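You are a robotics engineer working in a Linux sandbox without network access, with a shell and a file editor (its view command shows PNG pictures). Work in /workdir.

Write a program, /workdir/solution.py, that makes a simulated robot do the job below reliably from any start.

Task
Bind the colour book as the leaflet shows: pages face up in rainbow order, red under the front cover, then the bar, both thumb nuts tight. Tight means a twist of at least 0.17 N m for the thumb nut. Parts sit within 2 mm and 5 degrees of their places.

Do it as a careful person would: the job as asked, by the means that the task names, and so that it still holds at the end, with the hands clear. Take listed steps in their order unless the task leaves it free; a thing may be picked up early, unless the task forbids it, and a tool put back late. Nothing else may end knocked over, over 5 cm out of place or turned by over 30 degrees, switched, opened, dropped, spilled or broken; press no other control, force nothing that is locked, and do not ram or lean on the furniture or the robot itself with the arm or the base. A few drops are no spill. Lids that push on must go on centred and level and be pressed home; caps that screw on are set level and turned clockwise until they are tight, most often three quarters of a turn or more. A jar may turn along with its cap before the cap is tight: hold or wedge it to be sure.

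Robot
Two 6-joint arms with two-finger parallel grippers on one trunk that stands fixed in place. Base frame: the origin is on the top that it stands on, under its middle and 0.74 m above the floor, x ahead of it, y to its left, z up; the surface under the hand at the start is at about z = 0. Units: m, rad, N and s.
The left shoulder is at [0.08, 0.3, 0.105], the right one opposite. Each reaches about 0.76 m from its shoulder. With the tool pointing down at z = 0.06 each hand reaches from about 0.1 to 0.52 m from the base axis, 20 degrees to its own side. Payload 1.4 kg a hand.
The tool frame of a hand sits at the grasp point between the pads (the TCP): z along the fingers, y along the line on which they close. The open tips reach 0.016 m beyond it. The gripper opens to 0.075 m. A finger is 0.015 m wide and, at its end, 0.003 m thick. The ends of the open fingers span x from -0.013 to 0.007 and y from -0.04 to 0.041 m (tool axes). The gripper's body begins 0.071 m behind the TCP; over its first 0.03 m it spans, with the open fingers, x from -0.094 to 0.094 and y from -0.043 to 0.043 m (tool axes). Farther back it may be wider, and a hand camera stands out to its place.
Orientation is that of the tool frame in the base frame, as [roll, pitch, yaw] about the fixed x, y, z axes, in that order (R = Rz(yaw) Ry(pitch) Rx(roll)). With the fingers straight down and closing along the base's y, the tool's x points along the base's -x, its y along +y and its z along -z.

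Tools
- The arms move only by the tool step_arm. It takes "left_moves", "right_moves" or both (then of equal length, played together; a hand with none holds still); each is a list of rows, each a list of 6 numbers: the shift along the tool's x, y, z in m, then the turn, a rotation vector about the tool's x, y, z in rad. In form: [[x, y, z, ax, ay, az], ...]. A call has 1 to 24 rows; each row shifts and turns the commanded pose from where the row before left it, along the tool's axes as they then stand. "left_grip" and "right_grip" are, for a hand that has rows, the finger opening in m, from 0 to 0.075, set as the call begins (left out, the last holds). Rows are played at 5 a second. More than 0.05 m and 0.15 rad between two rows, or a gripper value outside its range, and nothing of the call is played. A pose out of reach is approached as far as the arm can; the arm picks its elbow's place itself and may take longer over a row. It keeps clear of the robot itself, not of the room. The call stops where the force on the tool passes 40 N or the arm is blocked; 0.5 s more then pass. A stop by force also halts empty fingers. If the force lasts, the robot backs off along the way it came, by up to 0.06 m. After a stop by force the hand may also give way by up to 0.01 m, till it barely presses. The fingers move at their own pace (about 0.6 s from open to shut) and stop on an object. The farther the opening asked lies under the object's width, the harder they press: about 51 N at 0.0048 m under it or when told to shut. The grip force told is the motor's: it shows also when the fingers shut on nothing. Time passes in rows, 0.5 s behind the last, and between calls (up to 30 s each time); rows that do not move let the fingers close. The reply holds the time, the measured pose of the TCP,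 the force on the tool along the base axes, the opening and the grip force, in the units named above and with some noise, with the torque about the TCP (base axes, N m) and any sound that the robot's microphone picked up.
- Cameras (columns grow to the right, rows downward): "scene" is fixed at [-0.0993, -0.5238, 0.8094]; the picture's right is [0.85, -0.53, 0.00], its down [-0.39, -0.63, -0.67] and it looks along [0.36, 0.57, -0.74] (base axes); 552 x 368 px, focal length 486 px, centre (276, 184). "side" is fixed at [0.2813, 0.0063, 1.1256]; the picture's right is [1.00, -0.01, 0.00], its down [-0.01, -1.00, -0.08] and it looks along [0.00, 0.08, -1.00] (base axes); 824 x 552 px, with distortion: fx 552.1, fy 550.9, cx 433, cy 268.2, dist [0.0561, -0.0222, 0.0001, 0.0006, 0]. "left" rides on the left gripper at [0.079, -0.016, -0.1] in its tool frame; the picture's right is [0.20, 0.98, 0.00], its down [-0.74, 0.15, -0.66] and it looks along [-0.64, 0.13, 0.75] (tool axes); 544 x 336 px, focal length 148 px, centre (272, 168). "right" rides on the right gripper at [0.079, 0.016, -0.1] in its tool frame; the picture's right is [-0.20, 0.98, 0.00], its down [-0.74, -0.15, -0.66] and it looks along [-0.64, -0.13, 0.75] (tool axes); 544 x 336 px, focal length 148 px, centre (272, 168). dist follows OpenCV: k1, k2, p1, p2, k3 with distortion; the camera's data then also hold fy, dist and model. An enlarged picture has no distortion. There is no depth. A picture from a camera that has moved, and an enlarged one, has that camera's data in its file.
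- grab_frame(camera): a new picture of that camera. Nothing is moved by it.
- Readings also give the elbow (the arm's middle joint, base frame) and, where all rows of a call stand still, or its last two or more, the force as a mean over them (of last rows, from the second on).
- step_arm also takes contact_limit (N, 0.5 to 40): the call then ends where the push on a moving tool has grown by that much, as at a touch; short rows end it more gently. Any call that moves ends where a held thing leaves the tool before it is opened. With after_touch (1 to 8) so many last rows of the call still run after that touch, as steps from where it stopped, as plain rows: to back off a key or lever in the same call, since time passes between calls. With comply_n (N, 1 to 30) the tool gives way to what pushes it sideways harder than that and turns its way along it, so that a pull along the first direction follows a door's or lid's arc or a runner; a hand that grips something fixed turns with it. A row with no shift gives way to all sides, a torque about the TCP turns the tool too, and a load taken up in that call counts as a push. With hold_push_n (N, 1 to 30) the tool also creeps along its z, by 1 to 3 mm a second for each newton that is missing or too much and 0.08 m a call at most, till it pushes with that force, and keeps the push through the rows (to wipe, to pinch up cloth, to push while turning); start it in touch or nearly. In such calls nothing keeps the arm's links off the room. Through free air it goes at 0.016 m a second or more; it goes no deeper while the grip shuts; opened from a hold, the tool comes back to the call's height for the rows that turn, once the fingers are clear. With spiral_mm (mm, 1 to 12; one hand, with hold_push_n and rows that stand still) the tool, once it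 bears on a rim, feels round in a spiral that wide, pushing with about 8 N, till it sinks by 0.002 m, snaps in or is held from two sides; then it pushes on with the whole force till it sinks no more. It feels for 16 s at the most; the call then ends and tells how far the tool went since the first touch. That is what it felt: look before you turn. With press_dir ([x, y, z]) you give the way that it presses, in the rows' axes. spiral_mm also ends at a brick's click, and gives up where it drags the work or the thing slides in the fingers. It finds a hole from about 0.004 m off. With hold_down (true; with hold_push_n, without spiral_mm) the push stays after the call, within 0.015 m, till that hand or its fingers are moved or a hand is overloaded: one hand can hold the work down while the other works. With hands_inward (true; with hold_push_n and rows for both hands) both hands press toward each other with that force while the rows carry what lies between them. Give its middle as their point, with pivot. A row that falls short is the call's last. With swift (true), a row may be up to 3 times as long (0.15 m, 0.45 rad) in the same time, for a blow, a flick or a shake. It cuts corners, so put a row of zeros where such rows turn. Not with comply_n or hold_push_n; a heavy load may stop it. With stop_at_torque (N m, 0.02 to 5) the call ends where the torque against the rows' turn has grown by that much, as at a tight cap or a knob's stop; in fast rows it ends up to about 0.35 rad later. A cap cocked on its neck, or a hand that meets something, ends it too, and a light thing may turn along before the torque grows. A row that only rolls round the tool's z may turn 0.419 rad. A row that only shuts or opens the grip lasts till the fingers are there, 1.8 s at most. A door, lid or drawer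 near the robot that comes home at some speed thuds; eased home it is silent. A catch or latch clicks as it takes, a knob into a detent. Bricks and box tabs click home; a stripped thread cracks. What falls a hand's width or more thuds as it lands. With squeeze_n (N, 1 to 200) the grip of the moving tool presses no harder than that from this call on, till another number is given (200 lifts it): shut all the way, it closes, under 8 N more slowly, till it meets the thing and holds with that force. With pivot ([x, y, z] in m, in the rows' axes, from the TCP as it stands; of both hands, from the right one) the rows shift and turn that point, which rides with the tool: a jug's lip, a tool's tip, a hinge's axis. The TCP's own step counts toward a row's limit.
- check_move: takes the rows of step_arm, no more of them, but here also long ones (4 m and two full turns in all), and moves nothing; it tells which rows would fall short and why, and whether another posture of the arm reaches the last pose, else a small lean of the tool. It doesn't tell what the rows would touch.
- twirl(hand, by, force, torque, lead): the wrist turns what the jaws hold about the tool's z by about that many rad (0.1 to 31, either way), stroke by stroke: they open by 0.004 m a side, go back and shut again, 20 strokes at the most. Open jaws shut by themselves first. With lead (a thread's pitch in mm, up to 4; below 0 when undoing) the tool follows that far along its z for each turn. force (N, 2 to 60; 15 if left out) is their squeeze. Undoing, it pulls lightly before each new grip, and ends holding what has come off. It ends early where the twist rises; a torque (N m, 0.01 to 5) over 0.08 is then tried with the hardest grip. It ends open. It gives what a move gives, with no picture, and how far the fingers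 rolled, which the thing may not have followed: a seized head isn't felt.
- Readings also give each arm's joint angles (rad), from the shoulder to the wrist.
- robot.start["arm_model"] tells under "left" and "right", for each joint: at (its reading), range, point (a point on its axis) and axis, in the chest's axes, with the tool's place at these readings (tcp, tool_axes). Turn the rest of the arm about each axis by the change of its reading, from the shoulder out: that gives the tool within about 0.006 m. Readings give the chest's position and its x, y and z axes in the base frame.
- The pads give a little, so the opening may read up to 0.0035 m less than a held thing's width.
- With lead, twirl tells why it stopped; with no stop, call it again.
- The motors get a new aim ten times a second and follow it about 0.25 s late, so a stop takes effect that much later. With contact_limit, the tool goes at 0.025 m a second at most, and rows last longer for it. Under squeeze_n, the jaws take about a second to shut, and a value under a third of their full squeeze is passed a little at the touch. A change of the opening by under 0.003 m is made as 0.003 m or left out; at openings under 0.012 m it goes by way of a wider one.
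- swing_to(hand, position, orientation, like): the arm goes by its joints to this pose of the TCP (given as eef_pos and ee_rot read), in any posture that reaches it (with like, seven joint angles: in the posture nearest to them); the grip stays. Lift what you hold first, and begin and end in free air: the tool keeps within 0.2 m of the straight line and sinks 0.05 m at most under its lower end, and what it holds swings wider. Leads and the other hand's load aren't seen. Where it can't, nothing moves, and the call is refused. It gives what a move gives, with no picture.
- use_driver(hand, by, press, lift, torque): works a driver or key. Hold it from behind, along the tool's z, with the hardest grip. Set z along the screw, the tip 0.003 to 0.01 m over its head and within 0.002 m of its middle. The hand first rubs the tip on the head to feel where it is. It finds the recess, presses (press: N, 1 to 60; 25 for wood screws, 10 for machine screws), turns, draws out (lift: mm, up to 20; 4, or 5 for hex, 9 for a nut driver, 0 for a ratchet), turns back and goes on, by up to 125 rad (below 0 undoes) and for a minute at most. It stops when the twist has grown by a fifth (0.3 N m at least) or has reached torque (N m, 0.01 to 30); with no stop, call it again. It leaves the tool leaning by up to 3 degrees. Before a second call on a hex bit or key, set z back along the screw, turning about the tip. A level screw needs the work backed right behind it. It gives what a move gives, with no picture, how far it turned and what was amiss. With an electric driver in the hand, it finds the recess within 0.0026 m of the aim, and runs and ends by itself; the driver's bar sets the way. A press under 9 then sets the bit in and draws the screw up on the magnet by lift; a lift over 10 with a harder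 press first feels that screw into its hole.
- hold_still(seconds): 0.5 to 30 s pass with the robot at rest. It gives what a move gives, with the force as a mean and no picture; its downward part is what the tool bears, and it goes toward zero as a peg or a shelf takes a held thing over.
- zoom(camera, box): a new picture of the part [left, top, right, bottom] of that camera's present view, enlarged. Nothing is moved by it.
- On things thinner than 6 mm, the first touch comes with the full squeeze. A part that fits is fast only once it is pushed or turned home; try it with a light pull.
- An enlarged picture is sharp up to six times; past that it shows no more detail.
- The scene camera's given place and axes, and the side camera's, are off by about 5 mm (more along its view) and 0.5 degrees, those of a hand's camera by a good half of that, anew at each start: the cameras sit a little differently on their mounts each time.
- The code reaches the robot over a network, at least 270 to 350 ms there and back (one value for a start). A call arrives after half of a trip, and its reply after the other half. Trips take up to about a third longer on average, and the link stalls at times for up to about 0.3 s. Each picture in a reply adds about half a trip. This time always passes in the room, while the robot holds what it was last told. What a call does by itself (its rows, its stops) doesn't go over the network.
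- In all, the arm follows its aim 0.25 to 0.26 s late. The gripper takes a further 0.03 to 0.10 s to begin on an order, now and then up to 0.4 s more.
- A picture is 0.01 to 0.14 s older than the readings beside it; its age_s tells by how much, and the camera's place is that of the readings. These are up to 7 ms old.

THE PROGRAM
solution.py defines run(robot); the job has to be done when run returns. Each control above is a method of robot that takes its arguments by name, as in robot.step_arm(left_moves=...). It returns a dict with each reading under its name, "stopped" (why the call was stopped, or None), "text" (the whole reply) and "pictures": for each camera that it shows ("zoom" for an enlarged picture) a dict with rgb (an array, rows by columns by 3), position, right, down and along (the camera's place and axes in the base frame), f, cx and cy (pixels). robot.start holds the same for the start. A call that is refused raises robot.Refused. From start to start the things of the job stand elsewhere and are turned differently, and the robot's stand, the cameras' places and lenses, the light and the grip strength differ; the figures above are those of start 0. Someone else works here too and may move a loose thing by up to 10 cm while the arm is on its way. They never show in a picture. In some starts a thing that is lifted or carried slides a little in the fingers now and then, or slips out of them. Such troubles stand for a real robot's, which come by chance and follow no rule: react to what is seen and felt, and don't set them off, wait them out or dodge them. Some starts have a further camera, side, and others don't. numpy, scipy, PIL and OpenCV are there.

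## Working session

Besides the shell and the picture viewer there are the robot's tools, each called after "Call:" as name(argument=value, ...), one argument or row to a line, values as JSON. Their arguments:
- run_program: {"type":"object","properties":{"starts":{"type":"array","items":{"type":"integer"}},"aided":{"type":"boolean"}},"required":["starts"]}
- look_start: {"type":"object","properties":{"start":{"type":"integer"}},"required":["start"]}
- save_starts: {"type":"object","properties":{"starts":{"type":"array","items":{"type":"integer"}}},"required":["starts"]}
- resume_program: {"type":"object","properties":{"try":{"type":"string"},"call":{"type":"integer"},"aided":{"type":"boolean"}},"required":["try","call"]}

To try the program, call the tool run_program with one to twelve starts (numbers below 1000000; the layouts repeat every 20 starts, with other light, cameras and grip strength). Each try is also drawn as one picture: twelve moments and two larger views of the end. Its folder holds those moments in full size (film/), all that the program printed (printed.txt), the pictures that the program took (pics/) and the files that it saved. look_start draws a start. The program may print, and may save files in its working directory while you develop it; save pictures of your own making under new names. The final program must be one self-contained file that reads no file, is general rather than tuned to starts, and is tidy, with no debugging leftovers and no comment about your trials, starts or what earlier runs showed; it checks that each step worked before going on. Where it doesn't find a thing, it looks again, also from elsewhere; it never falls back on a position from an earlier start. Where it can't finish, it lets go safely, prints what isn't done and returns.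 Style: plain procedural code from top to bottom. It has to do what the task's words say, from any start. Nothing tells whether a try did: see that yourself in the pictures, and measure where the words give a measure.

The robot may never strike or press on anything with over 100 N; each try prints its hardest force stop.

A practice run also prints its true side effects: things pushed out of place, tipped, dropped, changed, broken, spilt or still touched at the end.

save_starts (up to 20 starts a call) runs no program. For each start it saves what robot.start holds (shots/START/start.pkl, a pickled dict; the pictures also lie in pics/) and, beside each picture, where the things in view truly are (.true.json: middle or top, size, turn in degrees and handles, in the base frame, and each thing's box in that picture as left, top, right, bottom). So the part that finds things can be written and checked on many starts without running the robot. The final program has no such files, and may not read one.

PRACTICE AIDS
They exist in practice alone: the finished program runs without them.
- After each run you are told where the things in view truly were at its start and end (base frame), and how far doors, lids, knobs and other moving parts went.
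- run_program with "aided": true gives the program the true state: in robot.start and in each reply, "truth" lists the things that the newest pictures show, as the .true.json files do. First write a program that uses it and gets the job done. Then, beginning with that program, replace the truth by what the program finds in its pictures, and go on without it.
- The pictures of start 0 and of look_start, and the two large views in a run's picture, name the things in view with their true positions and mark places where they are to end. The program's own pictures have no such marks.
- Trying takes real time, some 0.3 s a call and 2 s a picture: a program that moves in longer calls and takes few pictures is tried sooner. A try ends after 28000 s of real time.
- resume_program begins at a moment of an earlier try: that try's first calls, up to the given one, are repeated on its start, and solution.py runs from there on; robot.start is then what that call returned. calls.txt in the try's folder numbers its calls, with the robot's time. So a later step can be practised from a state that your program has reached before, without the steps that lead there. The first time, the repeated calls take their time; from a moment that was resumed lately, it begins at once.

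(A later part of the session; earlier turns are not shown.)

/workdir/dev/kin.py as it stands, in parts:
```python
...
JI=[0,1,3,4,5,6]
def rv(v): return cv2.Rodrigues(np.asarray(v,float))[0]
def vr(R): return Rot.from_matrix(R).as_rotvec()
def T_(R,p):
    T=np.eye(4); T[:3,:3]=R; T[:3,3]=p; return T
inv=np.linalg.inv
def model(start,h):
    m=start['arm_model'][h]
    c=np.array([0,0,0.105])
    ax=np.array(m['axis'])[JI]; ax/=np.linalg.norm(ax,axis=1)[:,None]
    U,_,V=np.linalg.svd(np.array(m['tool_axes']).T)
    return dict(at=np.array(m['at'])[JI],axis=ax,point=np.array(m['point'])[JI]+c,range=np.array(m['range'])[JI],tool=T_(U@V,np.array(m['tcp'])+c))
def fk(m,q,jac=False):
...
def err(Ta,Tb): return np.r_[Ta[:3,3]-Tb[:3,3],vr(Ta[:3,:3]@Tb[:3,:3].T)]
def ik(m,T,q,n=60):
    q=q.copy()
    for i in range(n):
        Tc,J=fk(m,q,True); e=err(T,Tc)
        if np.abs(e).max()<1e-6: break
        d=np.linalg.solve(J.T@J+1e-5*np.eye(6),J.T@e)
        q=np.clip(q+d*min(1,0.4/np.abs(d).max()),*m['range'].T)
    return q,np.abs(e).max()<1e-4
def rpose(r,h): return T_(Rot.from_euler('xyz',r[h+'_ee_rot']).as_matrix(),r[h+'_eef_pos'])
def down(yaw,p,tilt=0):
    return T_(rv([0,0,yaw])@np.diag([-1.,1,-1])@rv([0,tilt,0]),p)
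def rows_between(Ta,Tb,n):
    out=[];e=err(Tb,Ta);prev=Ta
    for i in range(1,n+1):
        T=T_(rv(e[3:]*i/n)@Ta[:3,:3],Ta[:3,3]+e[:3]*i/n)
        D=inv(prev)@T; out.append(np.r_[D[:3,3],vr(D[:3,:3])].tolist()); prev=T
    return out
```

View /tmp/a.png

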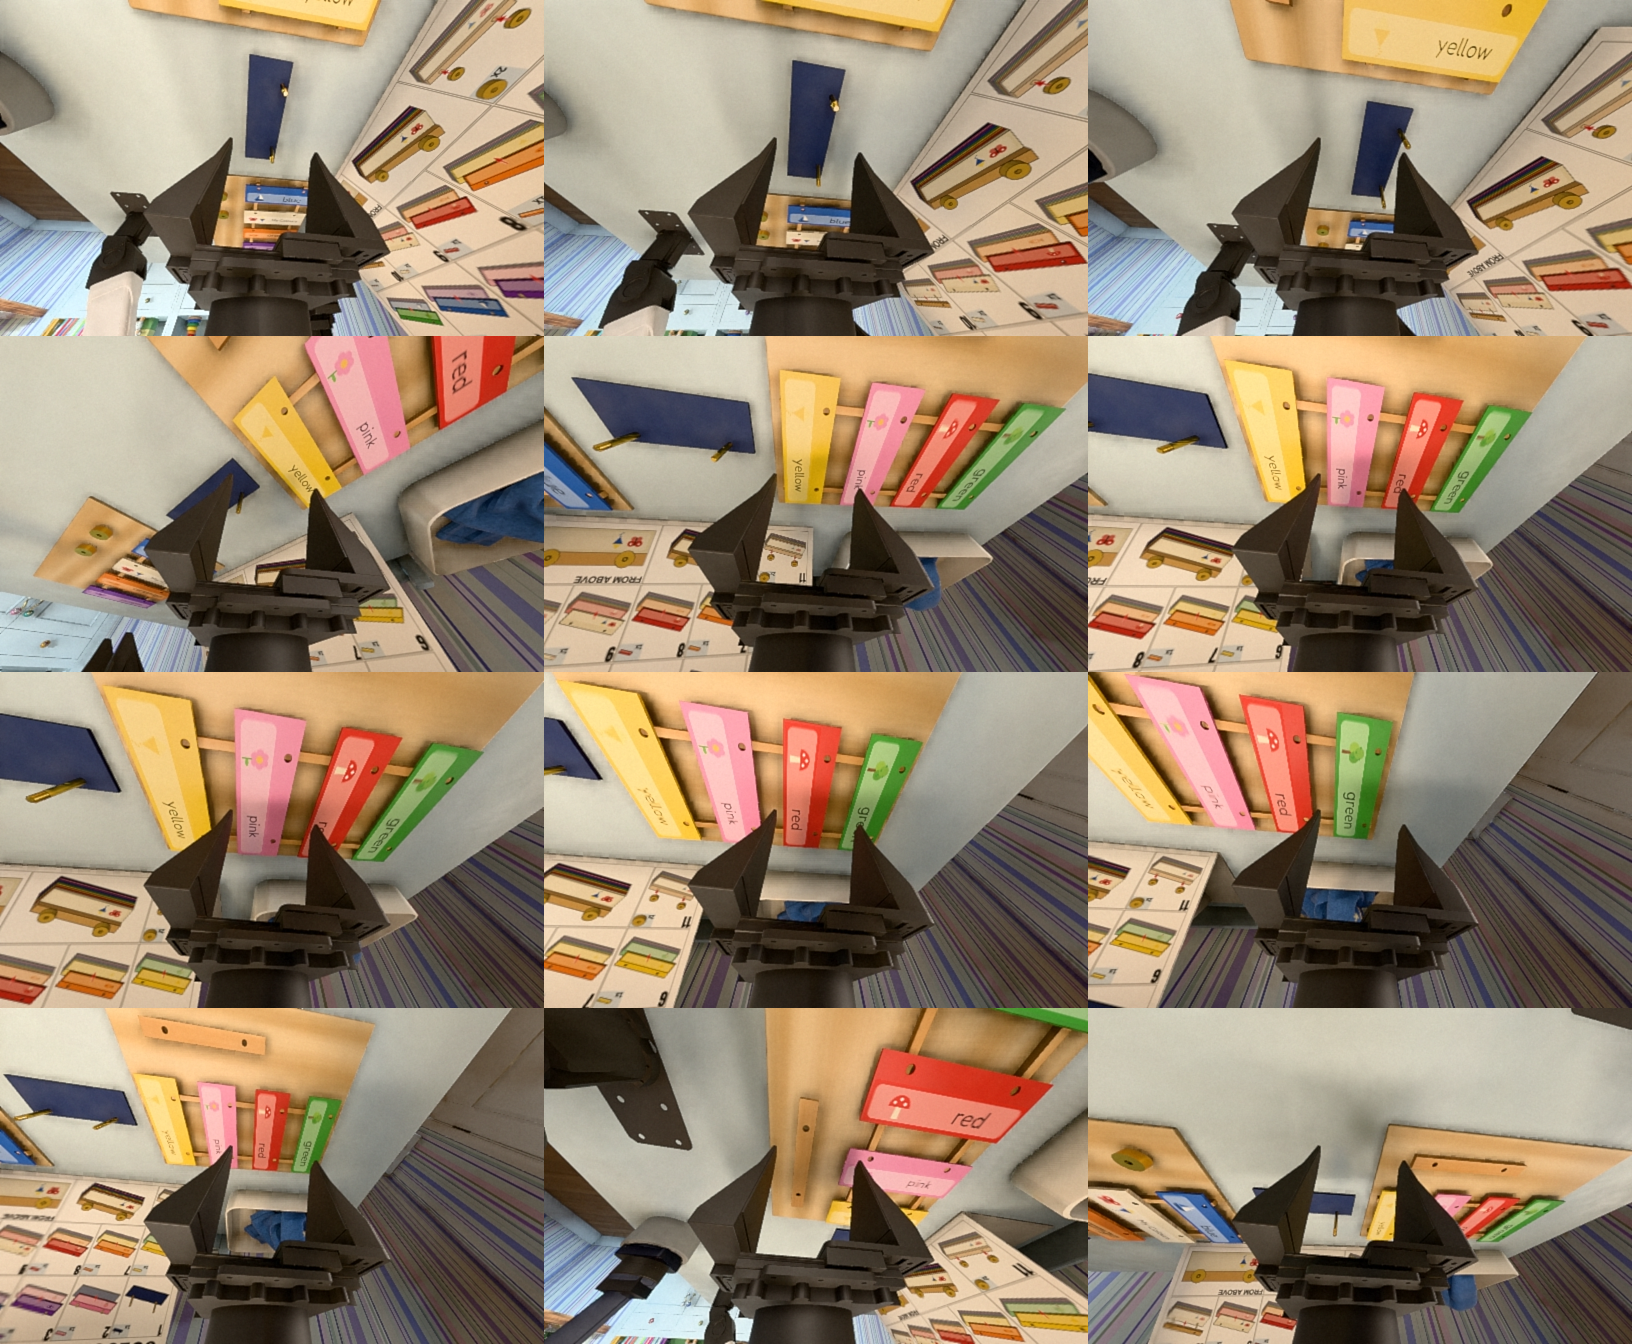

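```bash
cd /workdir; cat > dev/vis0.py <<'E'
from scipy.optimize import least_squares
def cam_pose(p):
    U,_,V=np.linalg.svd(np.c_[p['right'],p['down'],p['along']])
    return T_(U@V,p['position'])
def tf(T,X): return X@T[:3,:3].T+T[:3,3]
def pix(p,Xc): return Xc[...,:2]/Xc[...,2:]*p['f']+[p['cx']-0.5,p['cy']-0.5]
def seg(a,b,step):
    a,b=np.array(a,float),np.array(b,float); L=np.linalg.norm(b-a); n=max(2,int(L/step))
    t=(np.arange(n)+.5)/n
    return np.c_[a+t[:,None]*(b-a),np.tile((b-a)/L,(n,1))]
def rect(L,W,z,step=0.003):
    c=[(-L/2,-W/2,z),(L/2,-W/2,z),(L/2,W/2,z),(-L/2,W/2,z)]
    return np.vstack([seg(c[i],c[(i+1)%4],step) for i in range(4)])
def circ(x,y,z,r,n=16):
    a=np.arange(n)*2*np.pi/n
    return np.c_[x+r*np.cos(a),y+r*np.sin(a),np.full(n,z),-np.sin(a),np.cos(a),np.zeros(n)]
def box_sil(L,W,H,eye):
    c=[(-L/2,-W/2),(L/2,-W/2),(L/2,W/2),(-L/2,W/2)]
    out=[]
    for i in range(4):
        a,b=np.array(c[i]),np.array(c[(i+1)%4]); n=np.array([b[1]-a[1],a[0]-b[0]])
        z=-H if n@(eye[:2]-a)>0 else 0
        out.append(seg([*a,z],[*b,z],0.003))
    return np.vstack(out)
def samp(img,uv):
    return cv2.remap(img,uv[...,0].astype(np.float32),uv[...,1].astype(np.float32),cv2.INTER_LINEAR,borderMode=cv2.BORDER_REPLICATE)
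def se3(d): return T_(rv(d[3:]),d[:3])
E
cat > /tmp/a.py <<'E'
exec(open('dev/kin.py').read()); exec(open('dev/vis0.py').read())
import sys
HUE={'yellow':(19,32,150),'pink':(160,178,50),'red':(-4,7,110),'green':(40,80,80),'navy':(100,130,70)}
def mask(rgb,name):
    hsv=cv2.cvtColor(rgb,cv2.COLOR_RGB2HSV).astype(int)
    lo,hi,s=HUE[name]
    m=((hsv[...,0]-lo)%180<=hi-lo)&(hsv[...,1]>s)
    return m
truth={5:{},}
for run,st in (('005_start3',3),('005_start4',4)):
    am,log=pickle.load(open(f'runs/{run}/log.pkl','rb'))
    th={t['name']:t for t in json.load(open(f'shots/{st}/pics/000_side.true.json'))['things']}
    g,y=np.array(th['green page']['centre']),np.array(th['yellow page']['centre'])
    yaw=np.arctan2(-(g-y)[0],(g-y)[1]); mid=(g+y)/2
    objs={n:T_(rv([0,0,yaw]),[*(mid[:2]+(rv([0,0,yaw])@[0,(i-1.5)*.084,0])[:2]),0.017]) for i,n in enumerate(['yellow','pink','red','green'])}
    c=th['back cover']; objs['navy']=T_(rv([0,0,np.radians(c['yaw'])]),[*c['centre'][:2],0.004])
    ims=[];res=[]
    for l in log:
        if 'pic' not in l: continue
        p=l['pic']; C=cam_pose(p); rgb=p['rgb']
        def pts(Cc,names):
            E=[]
            for n in names:
                O=objs[n]; e=box_sil(.15,.054,.003,tf(inv(O),Cc[:3,3]))
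                E.append(np.c_[tf(O,e[:,:3]),e[:,3:]@O[:3,:3].T])
            return np.vstack(E)
        # coarse
        ms={n:cv2.GaussianBlur(mask(rgb,n).astype(np.float32),(0,0),2) for n in ('pink','red','green','navy')}
        grid=np.array([[x,y,0] for x in np.linspace(-.07,.07,10) for y in (-.023,0,.023)])
        def score(d):
            Ci=inv(C@se3(d)); s=0
            for n in ms:
                X=tf(Ci@objs[n],grid); uv=pix(p,X); ok=(X[:,2]>0.02)&(uv[:,0]>0)&(uv[:,0]<543)&(uv[:,1]>0)&(uv[:,1]<335)
                s+=(samp(ms[n],uv[None])[0]*ok).sum()
            return s
        rng=np.random.default_rng(0); best=np.zeros(6); bs=score(best)
        for sg in (1,0.5,0.25,0.1):
            for k in range(400):
                d=best+sg*rng.normal(size=6)*[.005,.005,.005,.05,.05,.05]; s=score(d)
                if s>bs: best,bs=d,s
        Cc=C@se3(best)
        img=cv2.GaussianBlur(rgb.astype(np.float32),(0,0),0.6); img=img/(img.sum(2,keepdims=True)+30)
        dark=cv2.dilate((rgb.max(2)<75).astype(np.uint8)*(~mask(rgb,'navy')).astype(np.uint8)*(np.arange(336)[:,None]>135).astype(np.uint8),np.ones((3,3)))
        for rad in (6,4,3,2,2,1.5):
            E=pts(Cc,objs); Ci=inv(Cc); X=tf(Ci,E[:,:3]); uv=pix(p,X); t=pix(p,tf(Ci,E[:,:3]+E[:,3:]*1e-4))-uv; t/=np.linalg.norm(t,axis=1)[:,None]; n=np.c_[-t[:,1],t[:,0]]
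            ok=(X[:,2]>0.02)&(uv[:,0]>3)&(uv[:,0]<540)&(uv[:,1]>3)&(uv[:,1]<332)&(samp(dark,uv[None])[0]==0)
            E,uv,n=E[ok],uv[ok],n[ok]
            s=np.arange(-rad-1,rad+1.01,0.25); prof=samp(img,uv[:,None]+n[:,None]*s[None,:,None])
            g=np.linalg.norm(prof[:,4:]-prof[:,:-4],axis=2); g=cv2.GaussianBlur(g,(5,1),0); k=g.argmax(1); off=s[2:-2][k]; w=np.minimum(g.max(1)/0.03,1)
            tg=uv+n*off[:,None]
            f=lambda d:np.r_[w*((pix(p,tf(inv(Cc@se3(d)),E[:,:3]))-tg)*n).sum(1)]
            r=least_squares(f,np.zeros(6),loss='cauchy',f_scale=rad/4); Cc=Cc@se3(r.x)
        Tr=rpose(l['r'],'left')
        if l['tag']=='pic1' or l['tag']=='pic0': pass
        X0=T_(rv([-0.5997,-0.4875,1.303]),[0.0789,-0.0158,-0.1001])
        Tread=C@inv(X0); Tt=Cc@inv(X0); e=err(Tt,Tread); D=inv(Tread)@Tt
        print(l['tag'],len(E),round(np.median(np.abs(r.fun)),2),'world',(e[:3]*1000).round(1),np.degrees(e[3:]).round(2),'tool',(D[:3,3]*1000).round(1),np.degrees(vr(D[:3,:3])).round(2))
        res.append((Tread,Tt))
        im=rgb.copy()
        for u in pix(p,tf(inv(Cc),E[:,:3])): cv2.circle(im,tuple(np.round(u).astype(int).tolist()),0,(0,255,255))
        ims.append(im)
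    pickle.dump(res,open(f'/tmp/res{st}.pkl','wb'))
    cv2.imwrite(f'/tmp/fit{st}.png',np.vstack([np.hstack(ims[i*3:i*3+3]) for i in range(4)])[:,:,::-1])
E
python3 /tmp/a.py
```

```text
pic0 159 0.15 world [32.1 21.3  4.3] [-0.36 11.53 -2.56] tool [21.6 32.  -4.2] [11.57 -0.51  2.33]
pic1 194 0.22 world [-8.5 44.6 72.6] [-11.22  -7.81  -2.14] tool [ 44.7  -8.9 -72.5] [ -7.91 -11.16   2.12]
pic2 271 0.14 world [ 10.9 -27.5  51.4] [25.4   6.16 -2.38] tool [-26.8  10.6 -51.9] [ 6.28 25.39  2.2 ]
pic3 318 0.27 world [ 5.8  0.4 -5.4] [ 3.77 -0.01 -3.14] tool [-3.9  4.4  5.3] [-2.71  2.71  3.06]
pic4 644 0.32 world [ 4.1  1.2 -1.4] [ 2.93  0.27 -3.03] tool [-4.1  1.3  1.3] [-2.94  0.31  3.01]
pic5 581 0.28 world [ 3.4  0.5 -1.5] [ 2.76  1.24 -2.74] tool [-3.5  0.5  1.4] [-2.83  1.18  2.69]
pic6 594 0.25 world [-3.  -8.5 25.2] [-1.79 -0.72 -4.46] tool [  3.1  -8.3 -25.3] [ 1.79 -0.75  4.46]
pic7 525 0.28 world [ 3.7 -1.4 -0.7] [ 1.93  1.34 -2.85] tool [-3.7 -1.5  0.6] [-2.02  1.3   2.8 ]
pic8 468 0.26 world [ 3.4 -3.5  0.4] [ 1.34  1.75 -2.78] tool [-3.4 -3.5 -0.4] [-1.31  1.71  2.82]
pic9 645 0.3 world [ 2.1 -2.  -1.1] [ 2.92  1.   -2.63] tool [-2.1 -2.   1.1] [-2.97  1.02  2.58]
pic10 341 0.25 world [ 3.2  2.2 -1.6] [ 2.93  0.12 -2.5 ] tool [2.1 3.3 1.6] [0.03 2.97 2.46]
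pic11 315 0.28 world [12.8  6.7 -6. ] [ 3.41 -1.07 -1.84] tool [-12.8   6.9   5.9] [-3.42 -1.02  1.85]
pic12 339 0.24 world [ 1.3  0.5 -2.1] [ 2.73  1.19 -2.79] tool [-1.  -0.8  2.1] [-2.39 -1.69  2.84]
pic0 135 0.2 world [-12.  -45.6  21.7] [15.68 -4.99  0.39] tool [-46.2 -11.1 -21.1] [-4.81 15.75 -0.01]
pic1 147 0.17 world [-4.4 -7.8  0.5] [ 7.93 -1.69  1.2 ] tool [-7.9 -4.3 -0.4] [-1.62  7.96 -1.11]
pic2 211 0.22 world [ -1.7 -48.4  15.8] [29.53  2.79  2.12] tool [-48.1  -1.4 -16.8] [ 3.11 29.48 -2.42]
pic3 340 0.47 world [-1.5 -6.9 -4.1] [-0.25 -2.29  0.76] tool [-4.  -5.9  4. ] [-1.48 -1.77 -0.78]
pic4 627 0.33 world [-3.7 -5.8 -0. ] [-0.61 -3.01  0.5 ] tool [ 3.6 -5.9 -0. ] [ 0.54 -3.02 -0.53]
pic5 554 0.26 world [-1.3 -3.2 -0.9] [ 0.12 -2.72  1.2 ] tool [ 1.3 -3.2  0.9] [-0.07 -2.7  -1.25]
pic6 493 0.25 world [-1.3 -2.8 -0.3] [-0.05 -2.85  1.13] tool [ 1.3 -2.8  0.3] [ 0.07 -2.84 -1.16]
pic7 473 0.26 world [-0.6 -0.7 -0.2] [ 0.42 -3.    1.1 ] tool [ 0.6 -0.7  0.2] [-0.36 -2.99 -1.15]
pic8 457 0.28 world [-1.8  1.7  0.5] [ 0.83 -2.91  1.14] tool [ 1.8  1.7 -0.5] [-0.82 -2.9  -1.18]
pic9 626 0.28 world [-2.4 -2.9 -1.3] [ 1.2  -3.65  1.7 ] tool [ 2.3 -2.9  1.4] [-1.2  -3.62 -1.76]
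pic10 366 0.33 world [-2.1 -3.  -1.1] [-0.78 -2.97  1.32] tool [-3.  -2.2  1. ] [-2.94 -0.86 -1.34]
pic11 233 0.3 world [-1.7 -5.8 -4.3] [-1.02 -2.1   1.54] tool [ 1.7 -5.8  4.4] [ 1.01 -2.12 -1.53]
pic12 367 0.23 world [-0.4 -0.9 -0.2] [ 1.   -3.48  1.07] tool [ 1.  -0.1  0.2] [ 2.51 -2.6  -1.1 ]
```

```bash
cd /workdir; cat > /tmp/a.py <<'E'
exec(open('dev/kin.py').read())
def things(s):
    import glob
    th={}
    for f in glob.glob(f'shots/{s}/pics/*.true.json'):
        for t in json.load(open(f))['things']: th[(t['name'],tuple(t['centre']))]=t
    return list(th.values())
st=pickle.load(open('shots/0/start.pkl','rb'))
M={h:model(st,h) for h in ('left','right')}
def margin(h,T):
    m=M[h]; q0=m['at'].copy(); b=m['point'][0]; az=np.arctan2(T[1,3]-b[1],T[0,3]-b[0]); q0[0]=az*m['axis'][0][2]
    q,ok=ik(m,T,q0)
    if not ok: return -9
    return np.minimum(q-m['range'][:,0],m['range'][:,1]-q).min()
for s in (0,1,4,6,11,13,14,15,17):
    th=things(s); g=lambda n:[t for t in th if t['name']==n][0]
    c=g('back cover'); cy=np.radians(c['yaw']); out=f'{s}: '
    for lean in (0,10,20):
        out+=f" place{lean} {margin('left',down(cy,[*c['centre'][:2],0.075],-np.radians(lean))):.2f}"
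    for n,h in (('green page','left'),('yellow page','left'),('blue page','right'),('purple page','right')):
        t=g(n); out+=f" {n[:3]}"+'/'.join(f"{margin(h,down(np.radians(t['yaw']),[*t['centre'][:2],0.085],-np.radians(l))):.2f}" for l in (0,10))
    b=g('binding bar'); by=np.radians((b['yaw']+180)%180-180)
    out+=' bar '+'/'.join(f"{margin('left',down(by+k*np.pi,[*b['centre'][:2],0.06])):.2f},{margin('left',down(cy+k*np.pi,[c['centre'][0]+.018,c['centre'][1],0.07])):.2f}" for k in (0,1))
    print(out)
    for sx in (-1,1):
        P=np.array(c['centre'][:2])+(rv([0,0,cy])@[sx*.048,.018,0])[:2]
        for h in M:
            b=M[h]['point'][0]; az=np.arctan2(P[1]-b[1],P[0]-b[0])
            print('   post',sx,h,' '.join(f"{margin(h,down(az+a,[*P,0.07])):.2f}" for a in np.radians([-100,-60,0,60,100])),end=';')
        print()
E
python3 /tmp/a.py
```

```text
0:  place0 0.35 place10 0.47 place20 0.59 gre0.23/0.44 yel0.30/0.51 blu0.12/0.35 pur0.30/0.51 bar 0.45,0.34/0.45,0.00
   post -1 left 0.41 0.38 0.35 0.38 0.41;   post -1 right -9.00 -9.00 -9.00 -9.00 -9.00;
   post 1 left 0.35 0.29 0.24 0.29 0.35;   post 1 right 0.15 -9.00 -9.00 -9.00 0.15;
1:  place0 0.39 place10 0.46 place20 0.51 gre0.06/0.27 yel0.35/0.53 blu-9.00/0.05 pur0.28/0.49 bar -9.00,0.39/0.48,0.28
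   post -1 left 0.43 0.40 0.38 0.40 0.43;   post -1 right -9.00 -9.00 -9.00 -9.00 -9.00;
   post 1 left 0.40 0.36 0.32 0.36 0.40;   post 1 right -9.00 -9.00 -9.00 -9.00 -9.00;
4:  place0 0.10 place10 0.34 place20 0.56 gre0.31/0.51 yel0.29/0.48 blu0.25/0.46 pur0.27/0.48 bar 0.46,0.07/0.34,-9.00
   post -1 left 0.31 0.24 0.18 0.24 0.31;   post -1 right 0.20 0.08 -9.00 0.08 0.20;
   post 1 left 0.08 -9.00 -9.00 -9.00 0.08;   post 1 right 0.35 0.29 0.24 0.29 0.35;
6:  place0 0.11 place10 0.34 place20 0.54 gre0.30/0.50 yel0.29/0.49 blu0.25/0.46 pur0.27/0.48 bar 0.46,0.08/0.40,-9.00
   post -1 left 0.31 0.24 0.17 0.24 0.31;   post -1 right 0.16 0.01 -9.00 0.01 0.16;
   post 1 left 0.09 -9.00 -9.00 -9.00 0.09;   post 1 right 0.33 0.27 0.21 0.27 0.33;
11:  place0 0.42 place10 0.47 place20 0.50 gre0.15/0.35 yel0.35/0.53 blu-9.00/0.23 pur0.35/0.53 bar 0.07,0.44/0.47,0.31
   post -1 left 0.44 0.44 0.43 0.44 0.44;   post -1 right -9.00 -9.00 -9.00 -9.00 -9.00;
   post 1 left 0.44 0.42 0.41 0.42 0.44;   post 1 right -9.00 -9.00 -9.00 -9.00 -9.00;
13:  place0 0.33 place10 0.48 place20 0.63 gre0.28/0.46 yel0.35/0.53 blu0.12/0.35 pur0.30/0.51 bar 0.38,0.32/0.41,-9.00
   post -1 left 0.42 0.39 0.36 0.39 0.42;   post -1 right -9.00 -9.00 -9.00 -9.00 -9.00;
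   post 1 left 0.33 0.27 0.21 0.27 0.33;   post 1 right 0.13 -9.00 -9.00 -9.00 0.13;
14:  place0 0.14 place10 0.36 place20 0.57 gre0.31/0.50 yel0.29/0.48 blu0.25/0.46 pur0.27/0.48 bar 0.45,0.12/0.41,-9.00
   post -1 left 0.33 0.26 0.20 0.26 0.33;   post -1 right 0.15 -9.00 -9.00 -9.00 0.15;
   post 1 left 0.13 -9.00 -9.00 -9.00 0.13;   post 1 right 0.32 0.26 0.20 0.26 0.32;
15:  place0 0.34 place10 0.45 place20 0.55 gre0.20/0.42 yel0.29/0.50 blu0.09/0.34 pur0.27/0.49 bar 0.41,0.34/0.45,0.11
   post -1 left 0.40 0.37 0.34 0.37 0.40;   post -1 right -9.00 -9.00 -9.00 -9.00 -9.00;
   post 1 left 0.34 0.29 0.23 0.29 0.34;   post 1 right 0.14 -9.00 -9.00 -9.00 0.14;
17:  place0 0.29 place10 0.48 place20 0.66 gre0.36/0.52 yel0.36/0.52 blu0.29/0.47 pur0.35/0.53 bar 0.36,0.29/0.32,-9.00
   post -1 left 0.41 0.38 0.34 0.38 0.41;   post -1 right 0.19 0.07 -9.00 0.07 0.19;
   post 1 left 0.29 0.22 0.15 0.22 0.29;   post 1 right 0.36 0.31 0.26 0.31 0.36;
```

```bash
cd /workdir; cat > dev/e2.py <<'E'
def run(robot):
    th={t['name']:t for t in robot.start['truth']}
    S={}; log=[]
    for h in ('left','right'):
        S[h]=dict(m=model(robot.start,h),fp=np.array([6,22,13,20,18,15])*1e-3,fm=-np.array([6,26,22,15,18,15])*1e-3)
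        S[h]['q']=S[h]['m']['at']
    def read(r,h):
        a=S[h]; a['T']=rpose(r,h); a['q'],_=ik(a['m'],a['T'],np.array(r[h+'_joint angles'])[JI]); a['r']=r
    def swing(h,T):
        r=robot.swing_to(hand=h,position=T[:3,3].tolist(),orientation=Rot.from_matrix(T[:3,:3]).as_euler('xyz').tolist())
        S[h]['cmd']=T; read(r,h)
    def play(h,qs,z=1,**k):
        a=S[h]; rows=[]
        for q in qs:
            T=fk(a['m'],q); e=err(T,a['cmd'])
            rows+=rows_between(a['cmd'],T,int(np.ceil(max(np.linalg.norm(e[:3])/0.049,np.linalg.norm(e[3:])/0.149,0.1)))); a['cmd']=T
        rows+=[[0]*6]*z
        a['qc']=qs[-1]
        while rows:
            r=robot.step_arm(**{h+'_moves':rows[:24]},**k); rows=rows[24:]
        read(r,h)
    def move(h,T,tag,step=0.025,minn=2,**k):
        a=S[h]; e=err(T,a['T']); n=max(minn,int(np.ceil(max(np.linalg.norm(e[:3])/step,np.linalg.norm(e[3:])/0.12))))
        qs=[a['q']]
        for i in range(1,n+1):
            q,ok=ik(a['m'],T_(rv(e[3:]*i/n)@a['T'][:3,:3],a['T'][:3,3]+e[:3]*i/n),qs[-1]); qs.append(q)
        if not ok or np.minimum(q-a['m']['range'][:,0],a['m']['range'][:,1]-q).min()<0.05: return False
        qs=np.array(qs); d=np.diff(qs,axis=0); s=np.zeros(6); out=[]; pos=qs[0].copy()
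        for q in qs[1:]:
            mv=np.abs(q-pos)>0.002; s=np.where(mv,np.sign(q-pos),s); pos=np.where(mv,q,pos)
            out.append(q+np.where(s>0,a['fp'],np.where(s<0,a['fm'],(a['fp']+a['fm'])/2)))
        play(h,out,**k)
        log.append(dict(tag=tag,h=h,goal=T,q0=qs[0],qg=qs[-1],qc=a['qc'],q=a['q'],T=a['T'],s=s,dl=d[-1],F=a['r'][h+'_ft_force'],M=a['r'][h+'_ft_torque']))
        return True
    def pic(h): log[-1]['pic']=robot.grab_frame(camera=h)['pictures'][h]
    def zoom(h,box): log[-1].setdefault('zoom',[]).append(robot.zoom(camera=h,box=box)['pictures']['zoom'])
    rng=np.random.default_rng(1)
    for h,names in (('left',['yellow page','pink page','red page','green page']),('right',['blue page','front cover','orange page','purple page'])):
        swing(h,down(0,[0.38,0.29 if h=='left' else -0.29,0.11],-0.2))
        for n in names:
            t=th[n]
            if move(h,down(np.radians(t['yaw']),[*t['centre'][:2],0.07],-0.17),n):
                pic(h); zoom(h,[136,20,408,188])
        k=0
        c=np.mean([th[n]['centre'] for n in names],0)
        while k<12:
            T=down(rng.uniform(-1.5,1.5),[c[0]+rng.uniform(-0.1,0.03),c[1]+rng.uniform(-0.15,0.15),rng.uniform(0.09,0.16)],-rng.uniform(0,0.3))
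            if move(h,T,'rand'): pic(h); k+=1
        if h=='right':
            move(h,down(0,[0.3,-0.3,0.1]),'x')
            t=th['thumb nut']
            for z in (0.08,0.05):
                move(h,down(0,[*t['centre'][:2],z]),'nut'); pic(h); zoom(h,[204,70,340,154])
            continue
        move(h,down(0,[0.3,0.3,0.1]),'x')
        b=th['binding bar']; by=np.radians((b['yaw']+180)%180-180)
        if move(h,down(by,[*b['centre'][:2],0.06]),'bar'): pic(h); zoom(h,[136,20,408,188])
        c=th['back cover']; cy=np.radians(c['yaw'])
        T=down(cy,[*c['centre'][:2],0.08],-0.17)
        move(h,T,'cover'); pic(h); zoom(h,[136,20,408,188]); zoom(h,[240,20,330,190])
        q0=S[h]['q'].copy()
        for j in (0,3,4,5):
            for sg in (1,-1):
                q=q0.copy(); q[j]+=sg*0.03; move(h,fk(S[h]['m'],q),'aside')
                move(h,fk(S[h]['m'],q0),f'back{j}{sg}'); zoom(h,[136,0,408,168])
        move(h,down(0,[0.2,c['centre'][1]*0.5+0.03,0.08]),'free')
        for w in (0.054,0.025,0.018,0.0,0.075):
            robot.step_arm(left_moves=[[0]*6]*3,left_grip=w); log.append(dict(tag=f'w{w}',h=h)); pic(h); zoom(h,[181,100,362,212])
        move(h,down(0,[0.3,0.3,0.1]),'x')
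    pickle.dump((robot.start['arm_model'],robot.start['truth'],log),open('log.pkl','wb'))
E
cat dev/kin.py dev/e2.py > solution.py
```

```text
(no output)
```

Call:
run_program(
  starts=[3,0,8,1],
  aided=true,
)

```text
start 3: the program ran to its end; ended at 172 s after 130 calls; force stops 0; side effects: none; picture: runs/006_start3/film.png
truly, at the start (base frame, m): back cover middle [0.337, 0.001, 0.024], turned -90.0 degrees; pink page middle [0.354, 0.223, 0.016], turned 1.0 degrees; purple page middle [0.39, -0.411, 0.016], turned 0.0 degrees; blue page middle [0.39, -0.159, 0.016], turned 0.0 degrees; green page middle [0.349, 0.391, 0.016], turned 1.0 degrees; yellow page middle [0.356, 0.139, 0.016], turned 1.0 degrees; orange page middle [0.39, -0.327, 0.016], turned 0.0 degrees; red page middle [0.351, 0.307, 0.016], turned 1.0 degrees; front cover middle [0.39, -0.243, 0.016], turned 0.0 degrees; binding bar middle [0.229, 0.212, 0.01], turned -89.0 degrees; thumb nut middle [0.265, -0.175, 0.012], turned 180.0 degrees; thumb nut middle [0.265, -0.245, 0.012], turned 180.0 degrees; right page board middle [0.35, -0.285, 0.007], turned -90.0 degrees; left page board middle [0.313, 0.264, 0.007], turned -89.0 degrees; blue t-shirt middle [0.611, 0.389, 0.036], its own corners (two of the hem, then the upper outer ends) [[0.532, 0.385, 0.005], [0.604, 0.393, 0.005], [0.66, 0.291, 0.005], [0.556, 0.466, 0.005]], the middle of its top edge [0.695, 0.367, 0.009], 21% lying open; washing basket middle [0.608, 0.38, 0.03], turned -90.0 degrees
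truly, at the end (base frame, m): back cover middle [0.337, 0.001, 0.024], turned -90.0 degrees; pink page middle [0.354, 0.223, 0.016], turned 1.0 degrees; purple page middle [0.39, -0.411, 0.016], turned 0.0 degrees; blue page middle [0.39, -0.159, 0.016], turned 0.0 degrees; green page middle [0.349, 0.391, 0.016], turned 1.0 degrees; yellow page middle [0.356, 0.139, 0.016], turned 1.0 degrees; orange page middle [0.39, -0.327, 0.016], turned 0.0 degrees; red page middle [0.351, 0.307, 0.016], turned 1.0 degrees; front cover middle [0.39, -0.243, 0.016], turned 0.0 degrees; binding bar middle [0.229, 0.212, 0.01], turned -89.0 degrees; thumb nut middle [0.265, -0.175, 0.012], turned 180.0 degrees; thumb nut middle [0.265, -0.245, 0.012], turned 180.0 degrees; left page board middle [0.313, 0.264, 0.007], turned -89.0 degrees; right page board middle [0.35, -0.285, 0.007], turned -90.0 degrees; washing basket middle [0.608, 0.38, 0.03], turned -90.0 degrees; blue t-shirt middle [0.611, 0.389, 0.036], its own corners (two of the hem, then the upper outer ends) [[0.532, 0.385, 0.005], [0.604, 0.393, 0.005], [0.66, 0.291, 0.005], [0.556, 0.466, 0.005]], the middle of its top edge [0.695, 0.367, 0.009], 21% lying open

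start 0: the program ran to its end; ended at 178 s after 130 calls; force stops 0; side effects: none; picture: runs/006_start0/film.png
truly, at the start (base frame, m): back cover middle [0.335, 0.102, 0.024], turned -90.0 degrees; pink page middle [0.381, 0.325, 0.016], turned 2.0 degrees; purple page middle [0.39, -0.311, 0.016], turned 0.0 degrees; blue page middle [0.39, -0.059, 0.016], turned 0.0 degrees; green page middle [0.376, 0.493, 0.016], turned 2.0 degrees; yellow page middle [0.383, 0.241, 0.016], turned 2.0 degrees; orange page middle [0.39, -0.227, 0.016], turned 0.0 degrees; red page middle [0.378, 0.409, 0.016], turned 2.0 degrees; front cover middle [0.39, -0.143, 0.016], turned 0.0 degrees; binding bar middle [0.256, 0.313, 0.01], turned -88.0 degrees; thumb nut middle [0.249, -0.084, 0.012], turned 60.0 degrees; thumb nut middle [0.265, -0.145, 0.012], turned 180.0 degrees; left page board middle [0.34, 0.366, 0.007], turned -88.0 degrees; right page board middle [0.35, -0.185, 0.007], turned -90.0 degrees; colour book leaflet middle [0.599, 0.067, 0.133], turned -88.0 degrees; washing basket middle [0.608, 0.48, 0.03], turned -90.0 degrees
truly, at the end (base frame, m): back cover middle [0.335, 0.102, 0.024], turned -90.0 degrees; pink page middle [0.381, 0.325, 0.016], turned 2.0 degrees; purple page middle [0.39, -0.311, 0.016], turned 0.0 degrees; blue page middle [0.39, -0.059, 0.016], turned 0.0 degrees; green page middle [0.376, 0.493, 0.016], turned 2.0 degrees; yellow page middle [0.383, 0.241, 0.016], turned 2.0 degrees; orange page middle [0.39, -0.227, 0.016], turned 0.0 degrees; red page middle [0.378, 0.409, 0.016], turned 2.0 degrees; front cover middle [0.39, -0.143, 0.016], turned 0.0 degrees; binding bar middle [0.274, 0.382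, 0.01], turned -88.0 degrees; thumb nut middle [0.249, -0.084, 0.012], turned 60.0 degrees; thumb nut middle [0.265, -0.145, 0.012], turned 180.0 degrees; right page board middle [0.35, -0.185, 0.007], turned -90.0 degrees; left page board middle [0.34, 0.366, 0.007], turned -88.0 degrees; washing basket middle [0.608, 0.48, 0.03], turned -90.0 degrees; blue t-shirt middle [0.611, 0.489, 0.036], its own corners (two of the hem, then the upper outer ends) [[0.532, 0.485, 0.005], [0.604, 0.493, 0.005], [0.66, 0.391, 0.005], [0.556, 0.566, 0.005]], the middle of its top edge [0.695, 0.467, 0.009], 21% lying open

start 8: the program ran to its end; ended at 170 s after 130 calls; force stops 0; side effects: none; picture: runs/006_start8/film.png
truly, at the start (base frame, m): back cover middle [0.348, 0.075, 0.024], turned -92.0 degrees; pink page middle [0.396, 0.322, 0.016], turned -1.0 degrees; purple page middle [0.39, -0.316, 0.016], turned 0.0 degrees; blue page middle [0.391, -0.064, 0.016], turned 0.0 degrees; green page middle [0.398, 0.49, 0.016], turned -1.0 degrees; yellow page middle [0.395, 0.238, 0.016], turned -1.0 degrees; orange page middle [0.39, -0.232, 0.016], turned 0.0 degrees; red page middle [0.397, 0.406, 0.016], turned -1.0 degrees; front cover middle [0.391, -0.148, 0.016], turned 0.0 degrees; binding bar middle [0.27, 0.315, 0.01], turned -91.0 degrees; thumb nut middle [0.266, -0.079, 0.012], turned 180.0 degrees; thumb nut middle [0.259, -0.138, 0.012], turned -16.0 degrees; left page board middle [0.356, 0.364, 0.007], turned -91.0 degrees; right page board middle [0.35, -0.189, 0.007], turned -90.0 degrees; colour book leaflet middle [0.601, 0.081, 0.133], turned -91.0 degrees; washing basket middle [0.608, 0.48, 0.03], turned -90.0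 degrees
truly, at the end (base frame, m): back cover middle [0.348, 0.075, 0.024], turned -92.0 degrees; pink page middle [0.396, 0.322, 0.016], turned -1.0 degrees; purple page middle [0.39, -0.316, 0.016], turned 0.0 degrees; blue page middle [0.391, -0.064, 0.016], turned 0.0 degrees; green page middle [0.398, 0.49, 0.016], turned -1.0 degrees; yellow page middle [0.395, 0.238, 0.016], turned -1.0 degrees; orange page middle [0.39, -0.232, 0.016], turned 0.0 degrees; red page middle [0.397, 0.406, 0.016], turned -1.0 degrees; front cover middle [0.391, -0.148, 0.016], turned 0.0 degrees; binding bar middle [0.27, 0.315, 0.01], turned -91.0 degrees; thumb nut middle [0.266, -0.079, 0.012], turned 180.0 degrees; thumb nut middle [0.259, -0.138, 0.012], turned -16.0 degrees; right page board middle [0.35, -0.189, 0.007], turned -90.0 degrees; left page board middle [0.356, 0.364, 0.007], turned -91.0 degrees; colour book leaflet middle [0.601, 0.081, 0.133], turned -91.0 degrees; washing basket middle [0.608, 0.48, 0.03], turned -90.0 degrees

start 1: the program ran to its end; ended at 168 s after 128 calls; force stops 0; side effects: none; picture: runs/006_start1/film.png
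truly, at the start (base frame, m): back cover middle [0.35, 0.19, 0.024], turned -90.0 degrees; pink page middle [0.356, 0.425, 0.016], turned -6.0 degrees; purple page middle [0.39, -0.211, 0.016], turned 0.0 degrees; blue page middle [0.39, 0.041, 0.016], turned 0.0 degrees; green page middle [0.374, 0.592, 0.016], turned -6.0 degrees; yellow page middle [0.347, 0.341, 0.016], turned -6.0 degrees; orange page middle [0.39, -0.127, 0.016], turned 0.0 degrees; red page middle [0.365, 0.509, 0.016], turned -6.0 degrees; front cover middle [0.39, -0.043, 0.016], turned 0.0 degrees; binding bar middle [0.231, 0.43, 0.01], turned -96.0 degrees; thumb nut middle [0.265, 0.025, 0.012], turned 180.0 degrees; thumb nut middle [0.265, -0.045, 0.012], turned 180.0 degrees; left page board middle [0.321, 0.471, 0.007], turned -96.0 degrees; right page board middle [0.35, -0.085, 0.007], turned -90.0 degrees; colour book leaflet middle [0.598, 0.099, 0.133], turned -91.0 degrees; washing basket middle [0.608, 0.58, 0.03], turned -90.0 degrees
truly, at the end (base frame, m): back cover middle [0.35, 0.19, 0.024], turned -90.0 degrees; pink page middle [0.356, 0.425, 0.016], turned -6.0 degrees; purple page middle [0.39, -0.211, 0.016], turned 0.0 degrees; blue page middle [0.39, 0.041, 0.016], turned 0.0 degrees; green page middle [0.374, 0.592, 0.016], turned -6.0 degrees; yellow page middle [0.347, 0.341, 0.016], turned -6.0 degrees; orange page middle [0.39, -0.127, 0.016], turned 0.0 degrees; red page middle [0.365, 0.509, 0.016], turned -6.0 degrees; front cover middle [0.39, -0.043, 0.016], turned 0.0 degrees; binding bar middle [0.231, 0.43, 0.01], turned -96.0 degrees; thumb nut middle [0.265, 0.025, 0.012], turned 180.0 degrees; thumb nut middle [0.265, -0.045, 0.012],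 turned 180.0 degrees; right page board middle [0.35, -0.085, 0.007], turned -90.0 degrees; left page board middle [0.321, 0.471, 0.007], turned -96.0 degrees; colour book leaflet middle [0.598, 0.099, 0.133], turned -91.0 degrees; washing basket middle [0.608, 0.58, 0.03], turned -90.0 degrees
```

```bash
cd /workdir; ls -la runs/006*/log.pkl; cat > /tmp/a.py <<'E'
exec(open('dev/kin.py').read())
import glob
for f in sorted(glob.glob('runs/006*/log.pkl')):
    am,tr,log=pickle.load(open(f,'rb'))
    for h in ('left','right'):
        L=[l for l in log if l['h']==h and 'q' in l]
        e=np.array([l['qc']-l['q'] for l in L])*1e3; s=np.array([l['s']*(np.abs(l['dl'])>0.004) for l in L])
        print(f[5:15],h,' '.join(f"j{j}:+{e[s[:,j]>0,j].mean():.0f}({e[s[:,j]>0,j].std():.0f})/{e[s[:,j]<0,j].mean():.0f}({e[s[:,j]<0,j].std():.0f})" for j in range(6)), 'err',np.sqrt(np.mean([err(l['goal'],l['T'])**2 for l in L],0)).round(4)*1e3)
print([z['rgb'].shape for l in log if l['tag']=='cover' for z in l['zoom']])
am,tr,log=pickle.load(open('runs/006_start3/log.pkl','rb'))
ims=[cv2.resize(l['zoom'][0]['rgb'],(544,336)) for l in log if 'zoom' in l and not l['tag'].startswith('back')]
ims=[ims[i] for i in (0,1,4,5,6,7,9,12,16)]
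cv2.imwrite('/tmp/a.png',np.vstack([np.hstack(ims[i*3:i*3+3]) for i in range(3)])[:,:,::-1])
E
python3 /tmp/a.py
```

```text
-rw-r--r-- 1 agent agent 36818371 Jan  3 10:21 runs/006_start0/log.pkl
-rw-r--r-- 1 agent agent 35720033 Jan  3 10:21 runs/006_start1/log.pkl
-rw-r--r-- 1 agent agent 36818648 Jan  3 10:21 runs/006_start3/log.pkl
-rw-r--r-- 1 agent agent 36818371 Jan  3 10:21 runs/006_start8/log.pkl
006_start0 left j0:+6(4)/-6(4) j1:+16(4)/-21(5) j2:+14(4)/-17(4) j3:+21(3)/-24(4) j4:+22(2)/-19(2) j5:+18(4)/-18(4) err [1.3 1.2 1.3 3.9 6.4 4.8]
006_start0 right j0:+6(2)/-5(3) j1:+17(3)/-25(5) j2:+19(5)/-21(2) j3:+16(2)/-19(5) j4:+21(3)/-19(3) j5:+20(4)/-22(3) err [1.  0.9 1.6 3.5 7.  6.7]
006_start1 left j0:+9(3)/-7(2) j1:+18(4)/-23(3) j2:+20(2)/-21(3) j3:+21(4)/-25(2) j4:+15(3)/-16(2) j5:+21(6)/-21(4) err [1.1 1.  0.9 3.8 5.2 6.3]
006_start1 right j0:+2(3)/-5(2) j1:+22(5)/-24(7) j2:+15(5)/-27(7) j3:+21(6)/-19(4) j4:+18(1)/-17(2) j5:+17(4)/-17(2) err [1.5 0.9 1.3 3.6 5.1 5.8]
006_start3 left j0:+6(2)/-7(1) j1:+20(5)/-22(4) j2:+15(4)/-21(4) j3:+18(4)/-19(3) j4:+16(2)/-16(2) j5:+16(4)/-19(4) err [0.7 0.7 1.2 3.7 4.3 4. ]
006_start3 right j0:+9(2)/-6(3) j1:+19(4)/-19(4) j2:+15(3)/-23(4) j3:+17(3)/-18(3) j4:+19(3)/-17(3) j5:+20(4)/-16(4) err [0.9 0.8 1.9 3.3 7.3 4. ]
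006_start8 left j0:+6(2)/-8(4) j1:+20(3)/-23(4) j2:+16(6)/-19(5) j3:+20(4)/-25(4) j4:+19(1)/-20(2) j5:+16(4)/-20(5) err [1.2 0.9 1.1 3.4 5.8 4.5]
006_start8 right j0:+6(3)/-6(2) j1:+19(6)/-23(4) j2:+17(3)/-22(7) j3:+20(7)/-23(2) j4:+19(1)/-17(3) j5:+18(5)/-20(2) err [1.1 0.7 1.8 3.9 6.3 5.2]
[(336, 544, 3), (336, 544, 3)]
```

View /tmp/a.png

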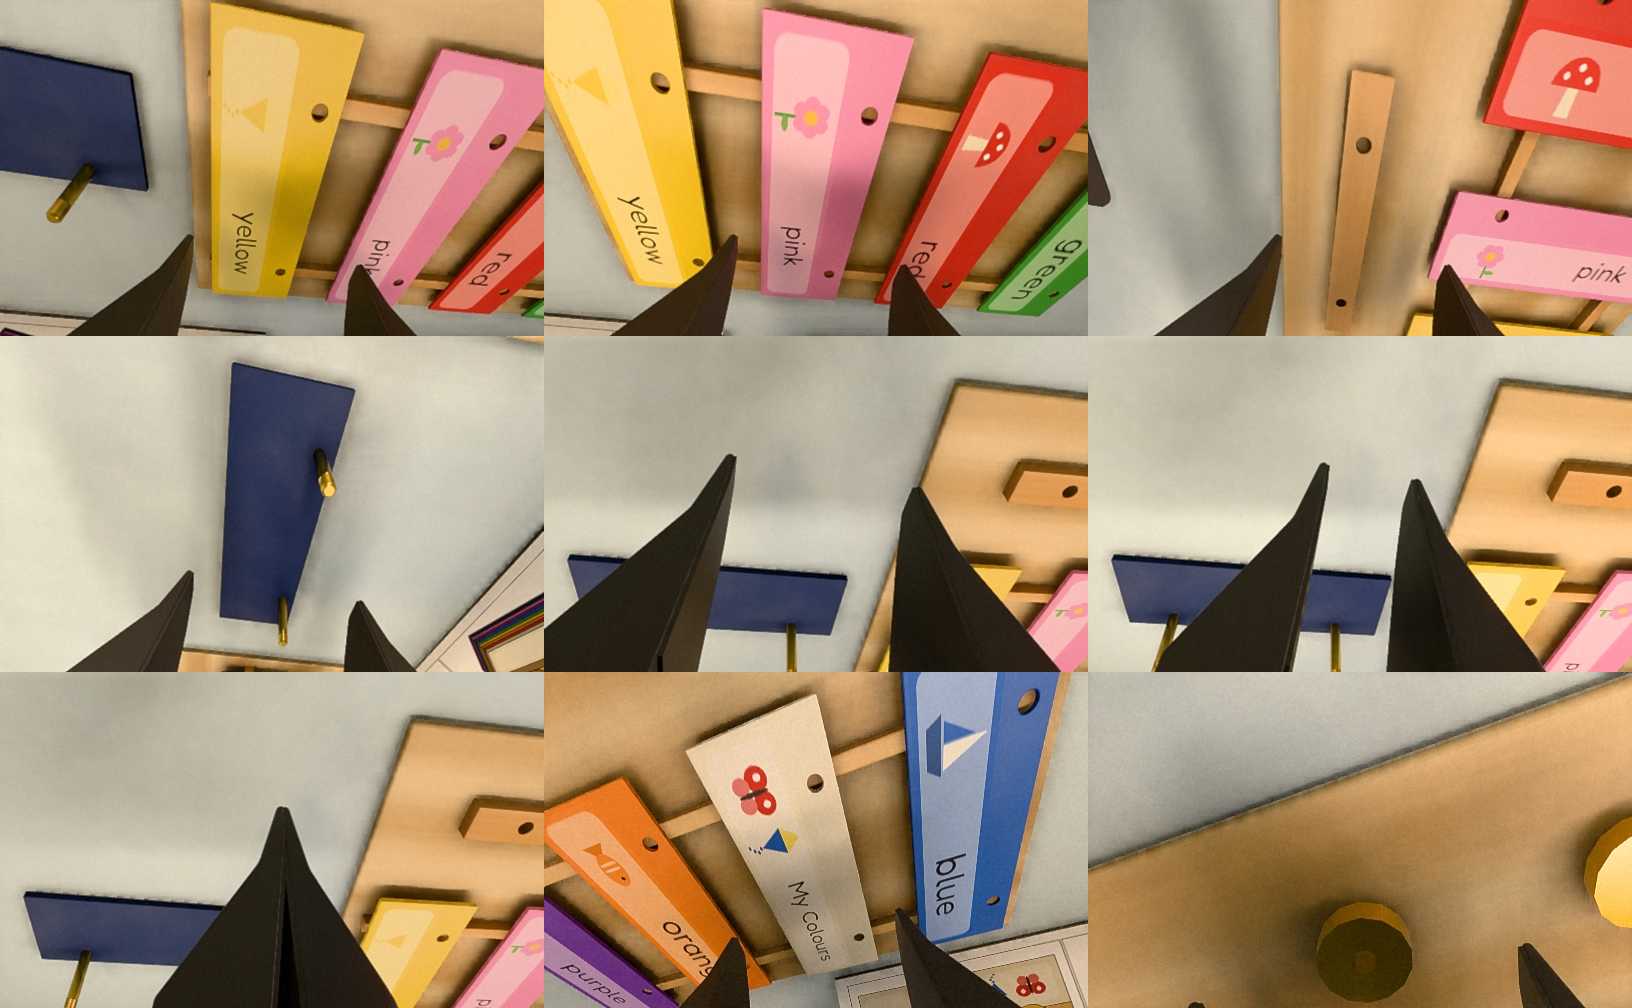

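```bash
cd /workdir; cat > /tmp/a.py <<'E'
exec(open('dev/kin.py').read()); exec(open('dev/vis0.py').read())
am,tr,log=pickle.load(open('runs/006_start3/log.pkl','rb'))
l=[l for l in log if l['tag']=='cover'][0]
for p in [l['pic']]+l['zoom']: print({k:(v if k!='rgb' else v.shape) for k,v in p.items() if k in('f','cx','cy','rgb')})
import glob
for f in sorted(glob.glob('runs/006*/log.pkl')):
    am,tr,log=pickle.load(open(f,'rb'))
    for h in ('left','right'):
        X=[inv(l['T'])@cam_pose(l['pic']) for l in log if l['h']==h and 'pic' in l and 'T' in l]
        v=np.array([np.r_[x[:3,3],vr(x[:3,:3])] for x in X]); print(h,np.median(v,0),v.std(0))
ims=[]
for f in sorted(glob.glob('runs/006*/log.pkl')):
    am,tr,log=pickle.load(open(f,'rb'))
    ims+=[l['zoom'][0]['rgb'] for l in log if l['tag']=='nut']+[l['zoom'][0]['rgb'] for l in log if l['tag']=='cover']
cv2.imwrite('/tmp/a.png',np.vstack([np.hstack(ims[i*3:i*3+3]) for i in range(4)])[:,:,::-1])
E
python3 /tmp/a.py
```

```text
{'f': 148.3, 'cx': 272.0, 'cy': 168.0, 'rgb': (336, 544, 3)}
{'f': 296.5, 'cx': 272.0, 'cy': 296.0, 'rgb': (336, 544, 3)}
{'f': 293.0, 'cx': 246.3, 'cy': 292.5, 'rgb': (336, 544, 3)}
left [ 0.0791 -0.0157 -0.1004 -0.5988 -0.4894  1.3062] [0.0003 0.0007 0.0004 0.0024 0.0032 0.0048]
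right [ 0.0782  0.0164 -0.1011 -0.5146 -0.6319  1.691 ] [0.0003 0.0006 0.0003 0.0025 0.0037 0.004 ]
left [ 0.079  -0.0156 -0.1003 -0.5993 -0.4914  1.3044] [0.0002 0.0005 0.0003 0.0018 0.0031 0.0041]
right [ 0.0782  0.0164 -0.1009 -0.516  -0.6337  1.6894] [0.0003 0.0004 0.0002 0.0026 0.0028 0.0038]
left [ 0.079  -0.0157 -0.1003 -0.5987 -0.4894  1.3055] [0.0002 0.0006 0.0003 0.002  0.0026 0.0043]
right [ 0.0784  0.0165 -0.1009 -0.5151 -0.6338  1.6901] [0.0003 0.0005 0.0004 0.0019 0.0029 0.0037]
left [ 0.0791 -0.0155 -0.1002 -0.5992 -0.4891  1.3058] [0.0002 0.0006 0.0002 0.0024 0.0025 0.0045]
right [ 0.0783  0.0164 -0.1009 -0.5147 -0.6328  1.6901] [0.0002 0.0004 0.0002 0.0022 0.0025 0.0035]
```

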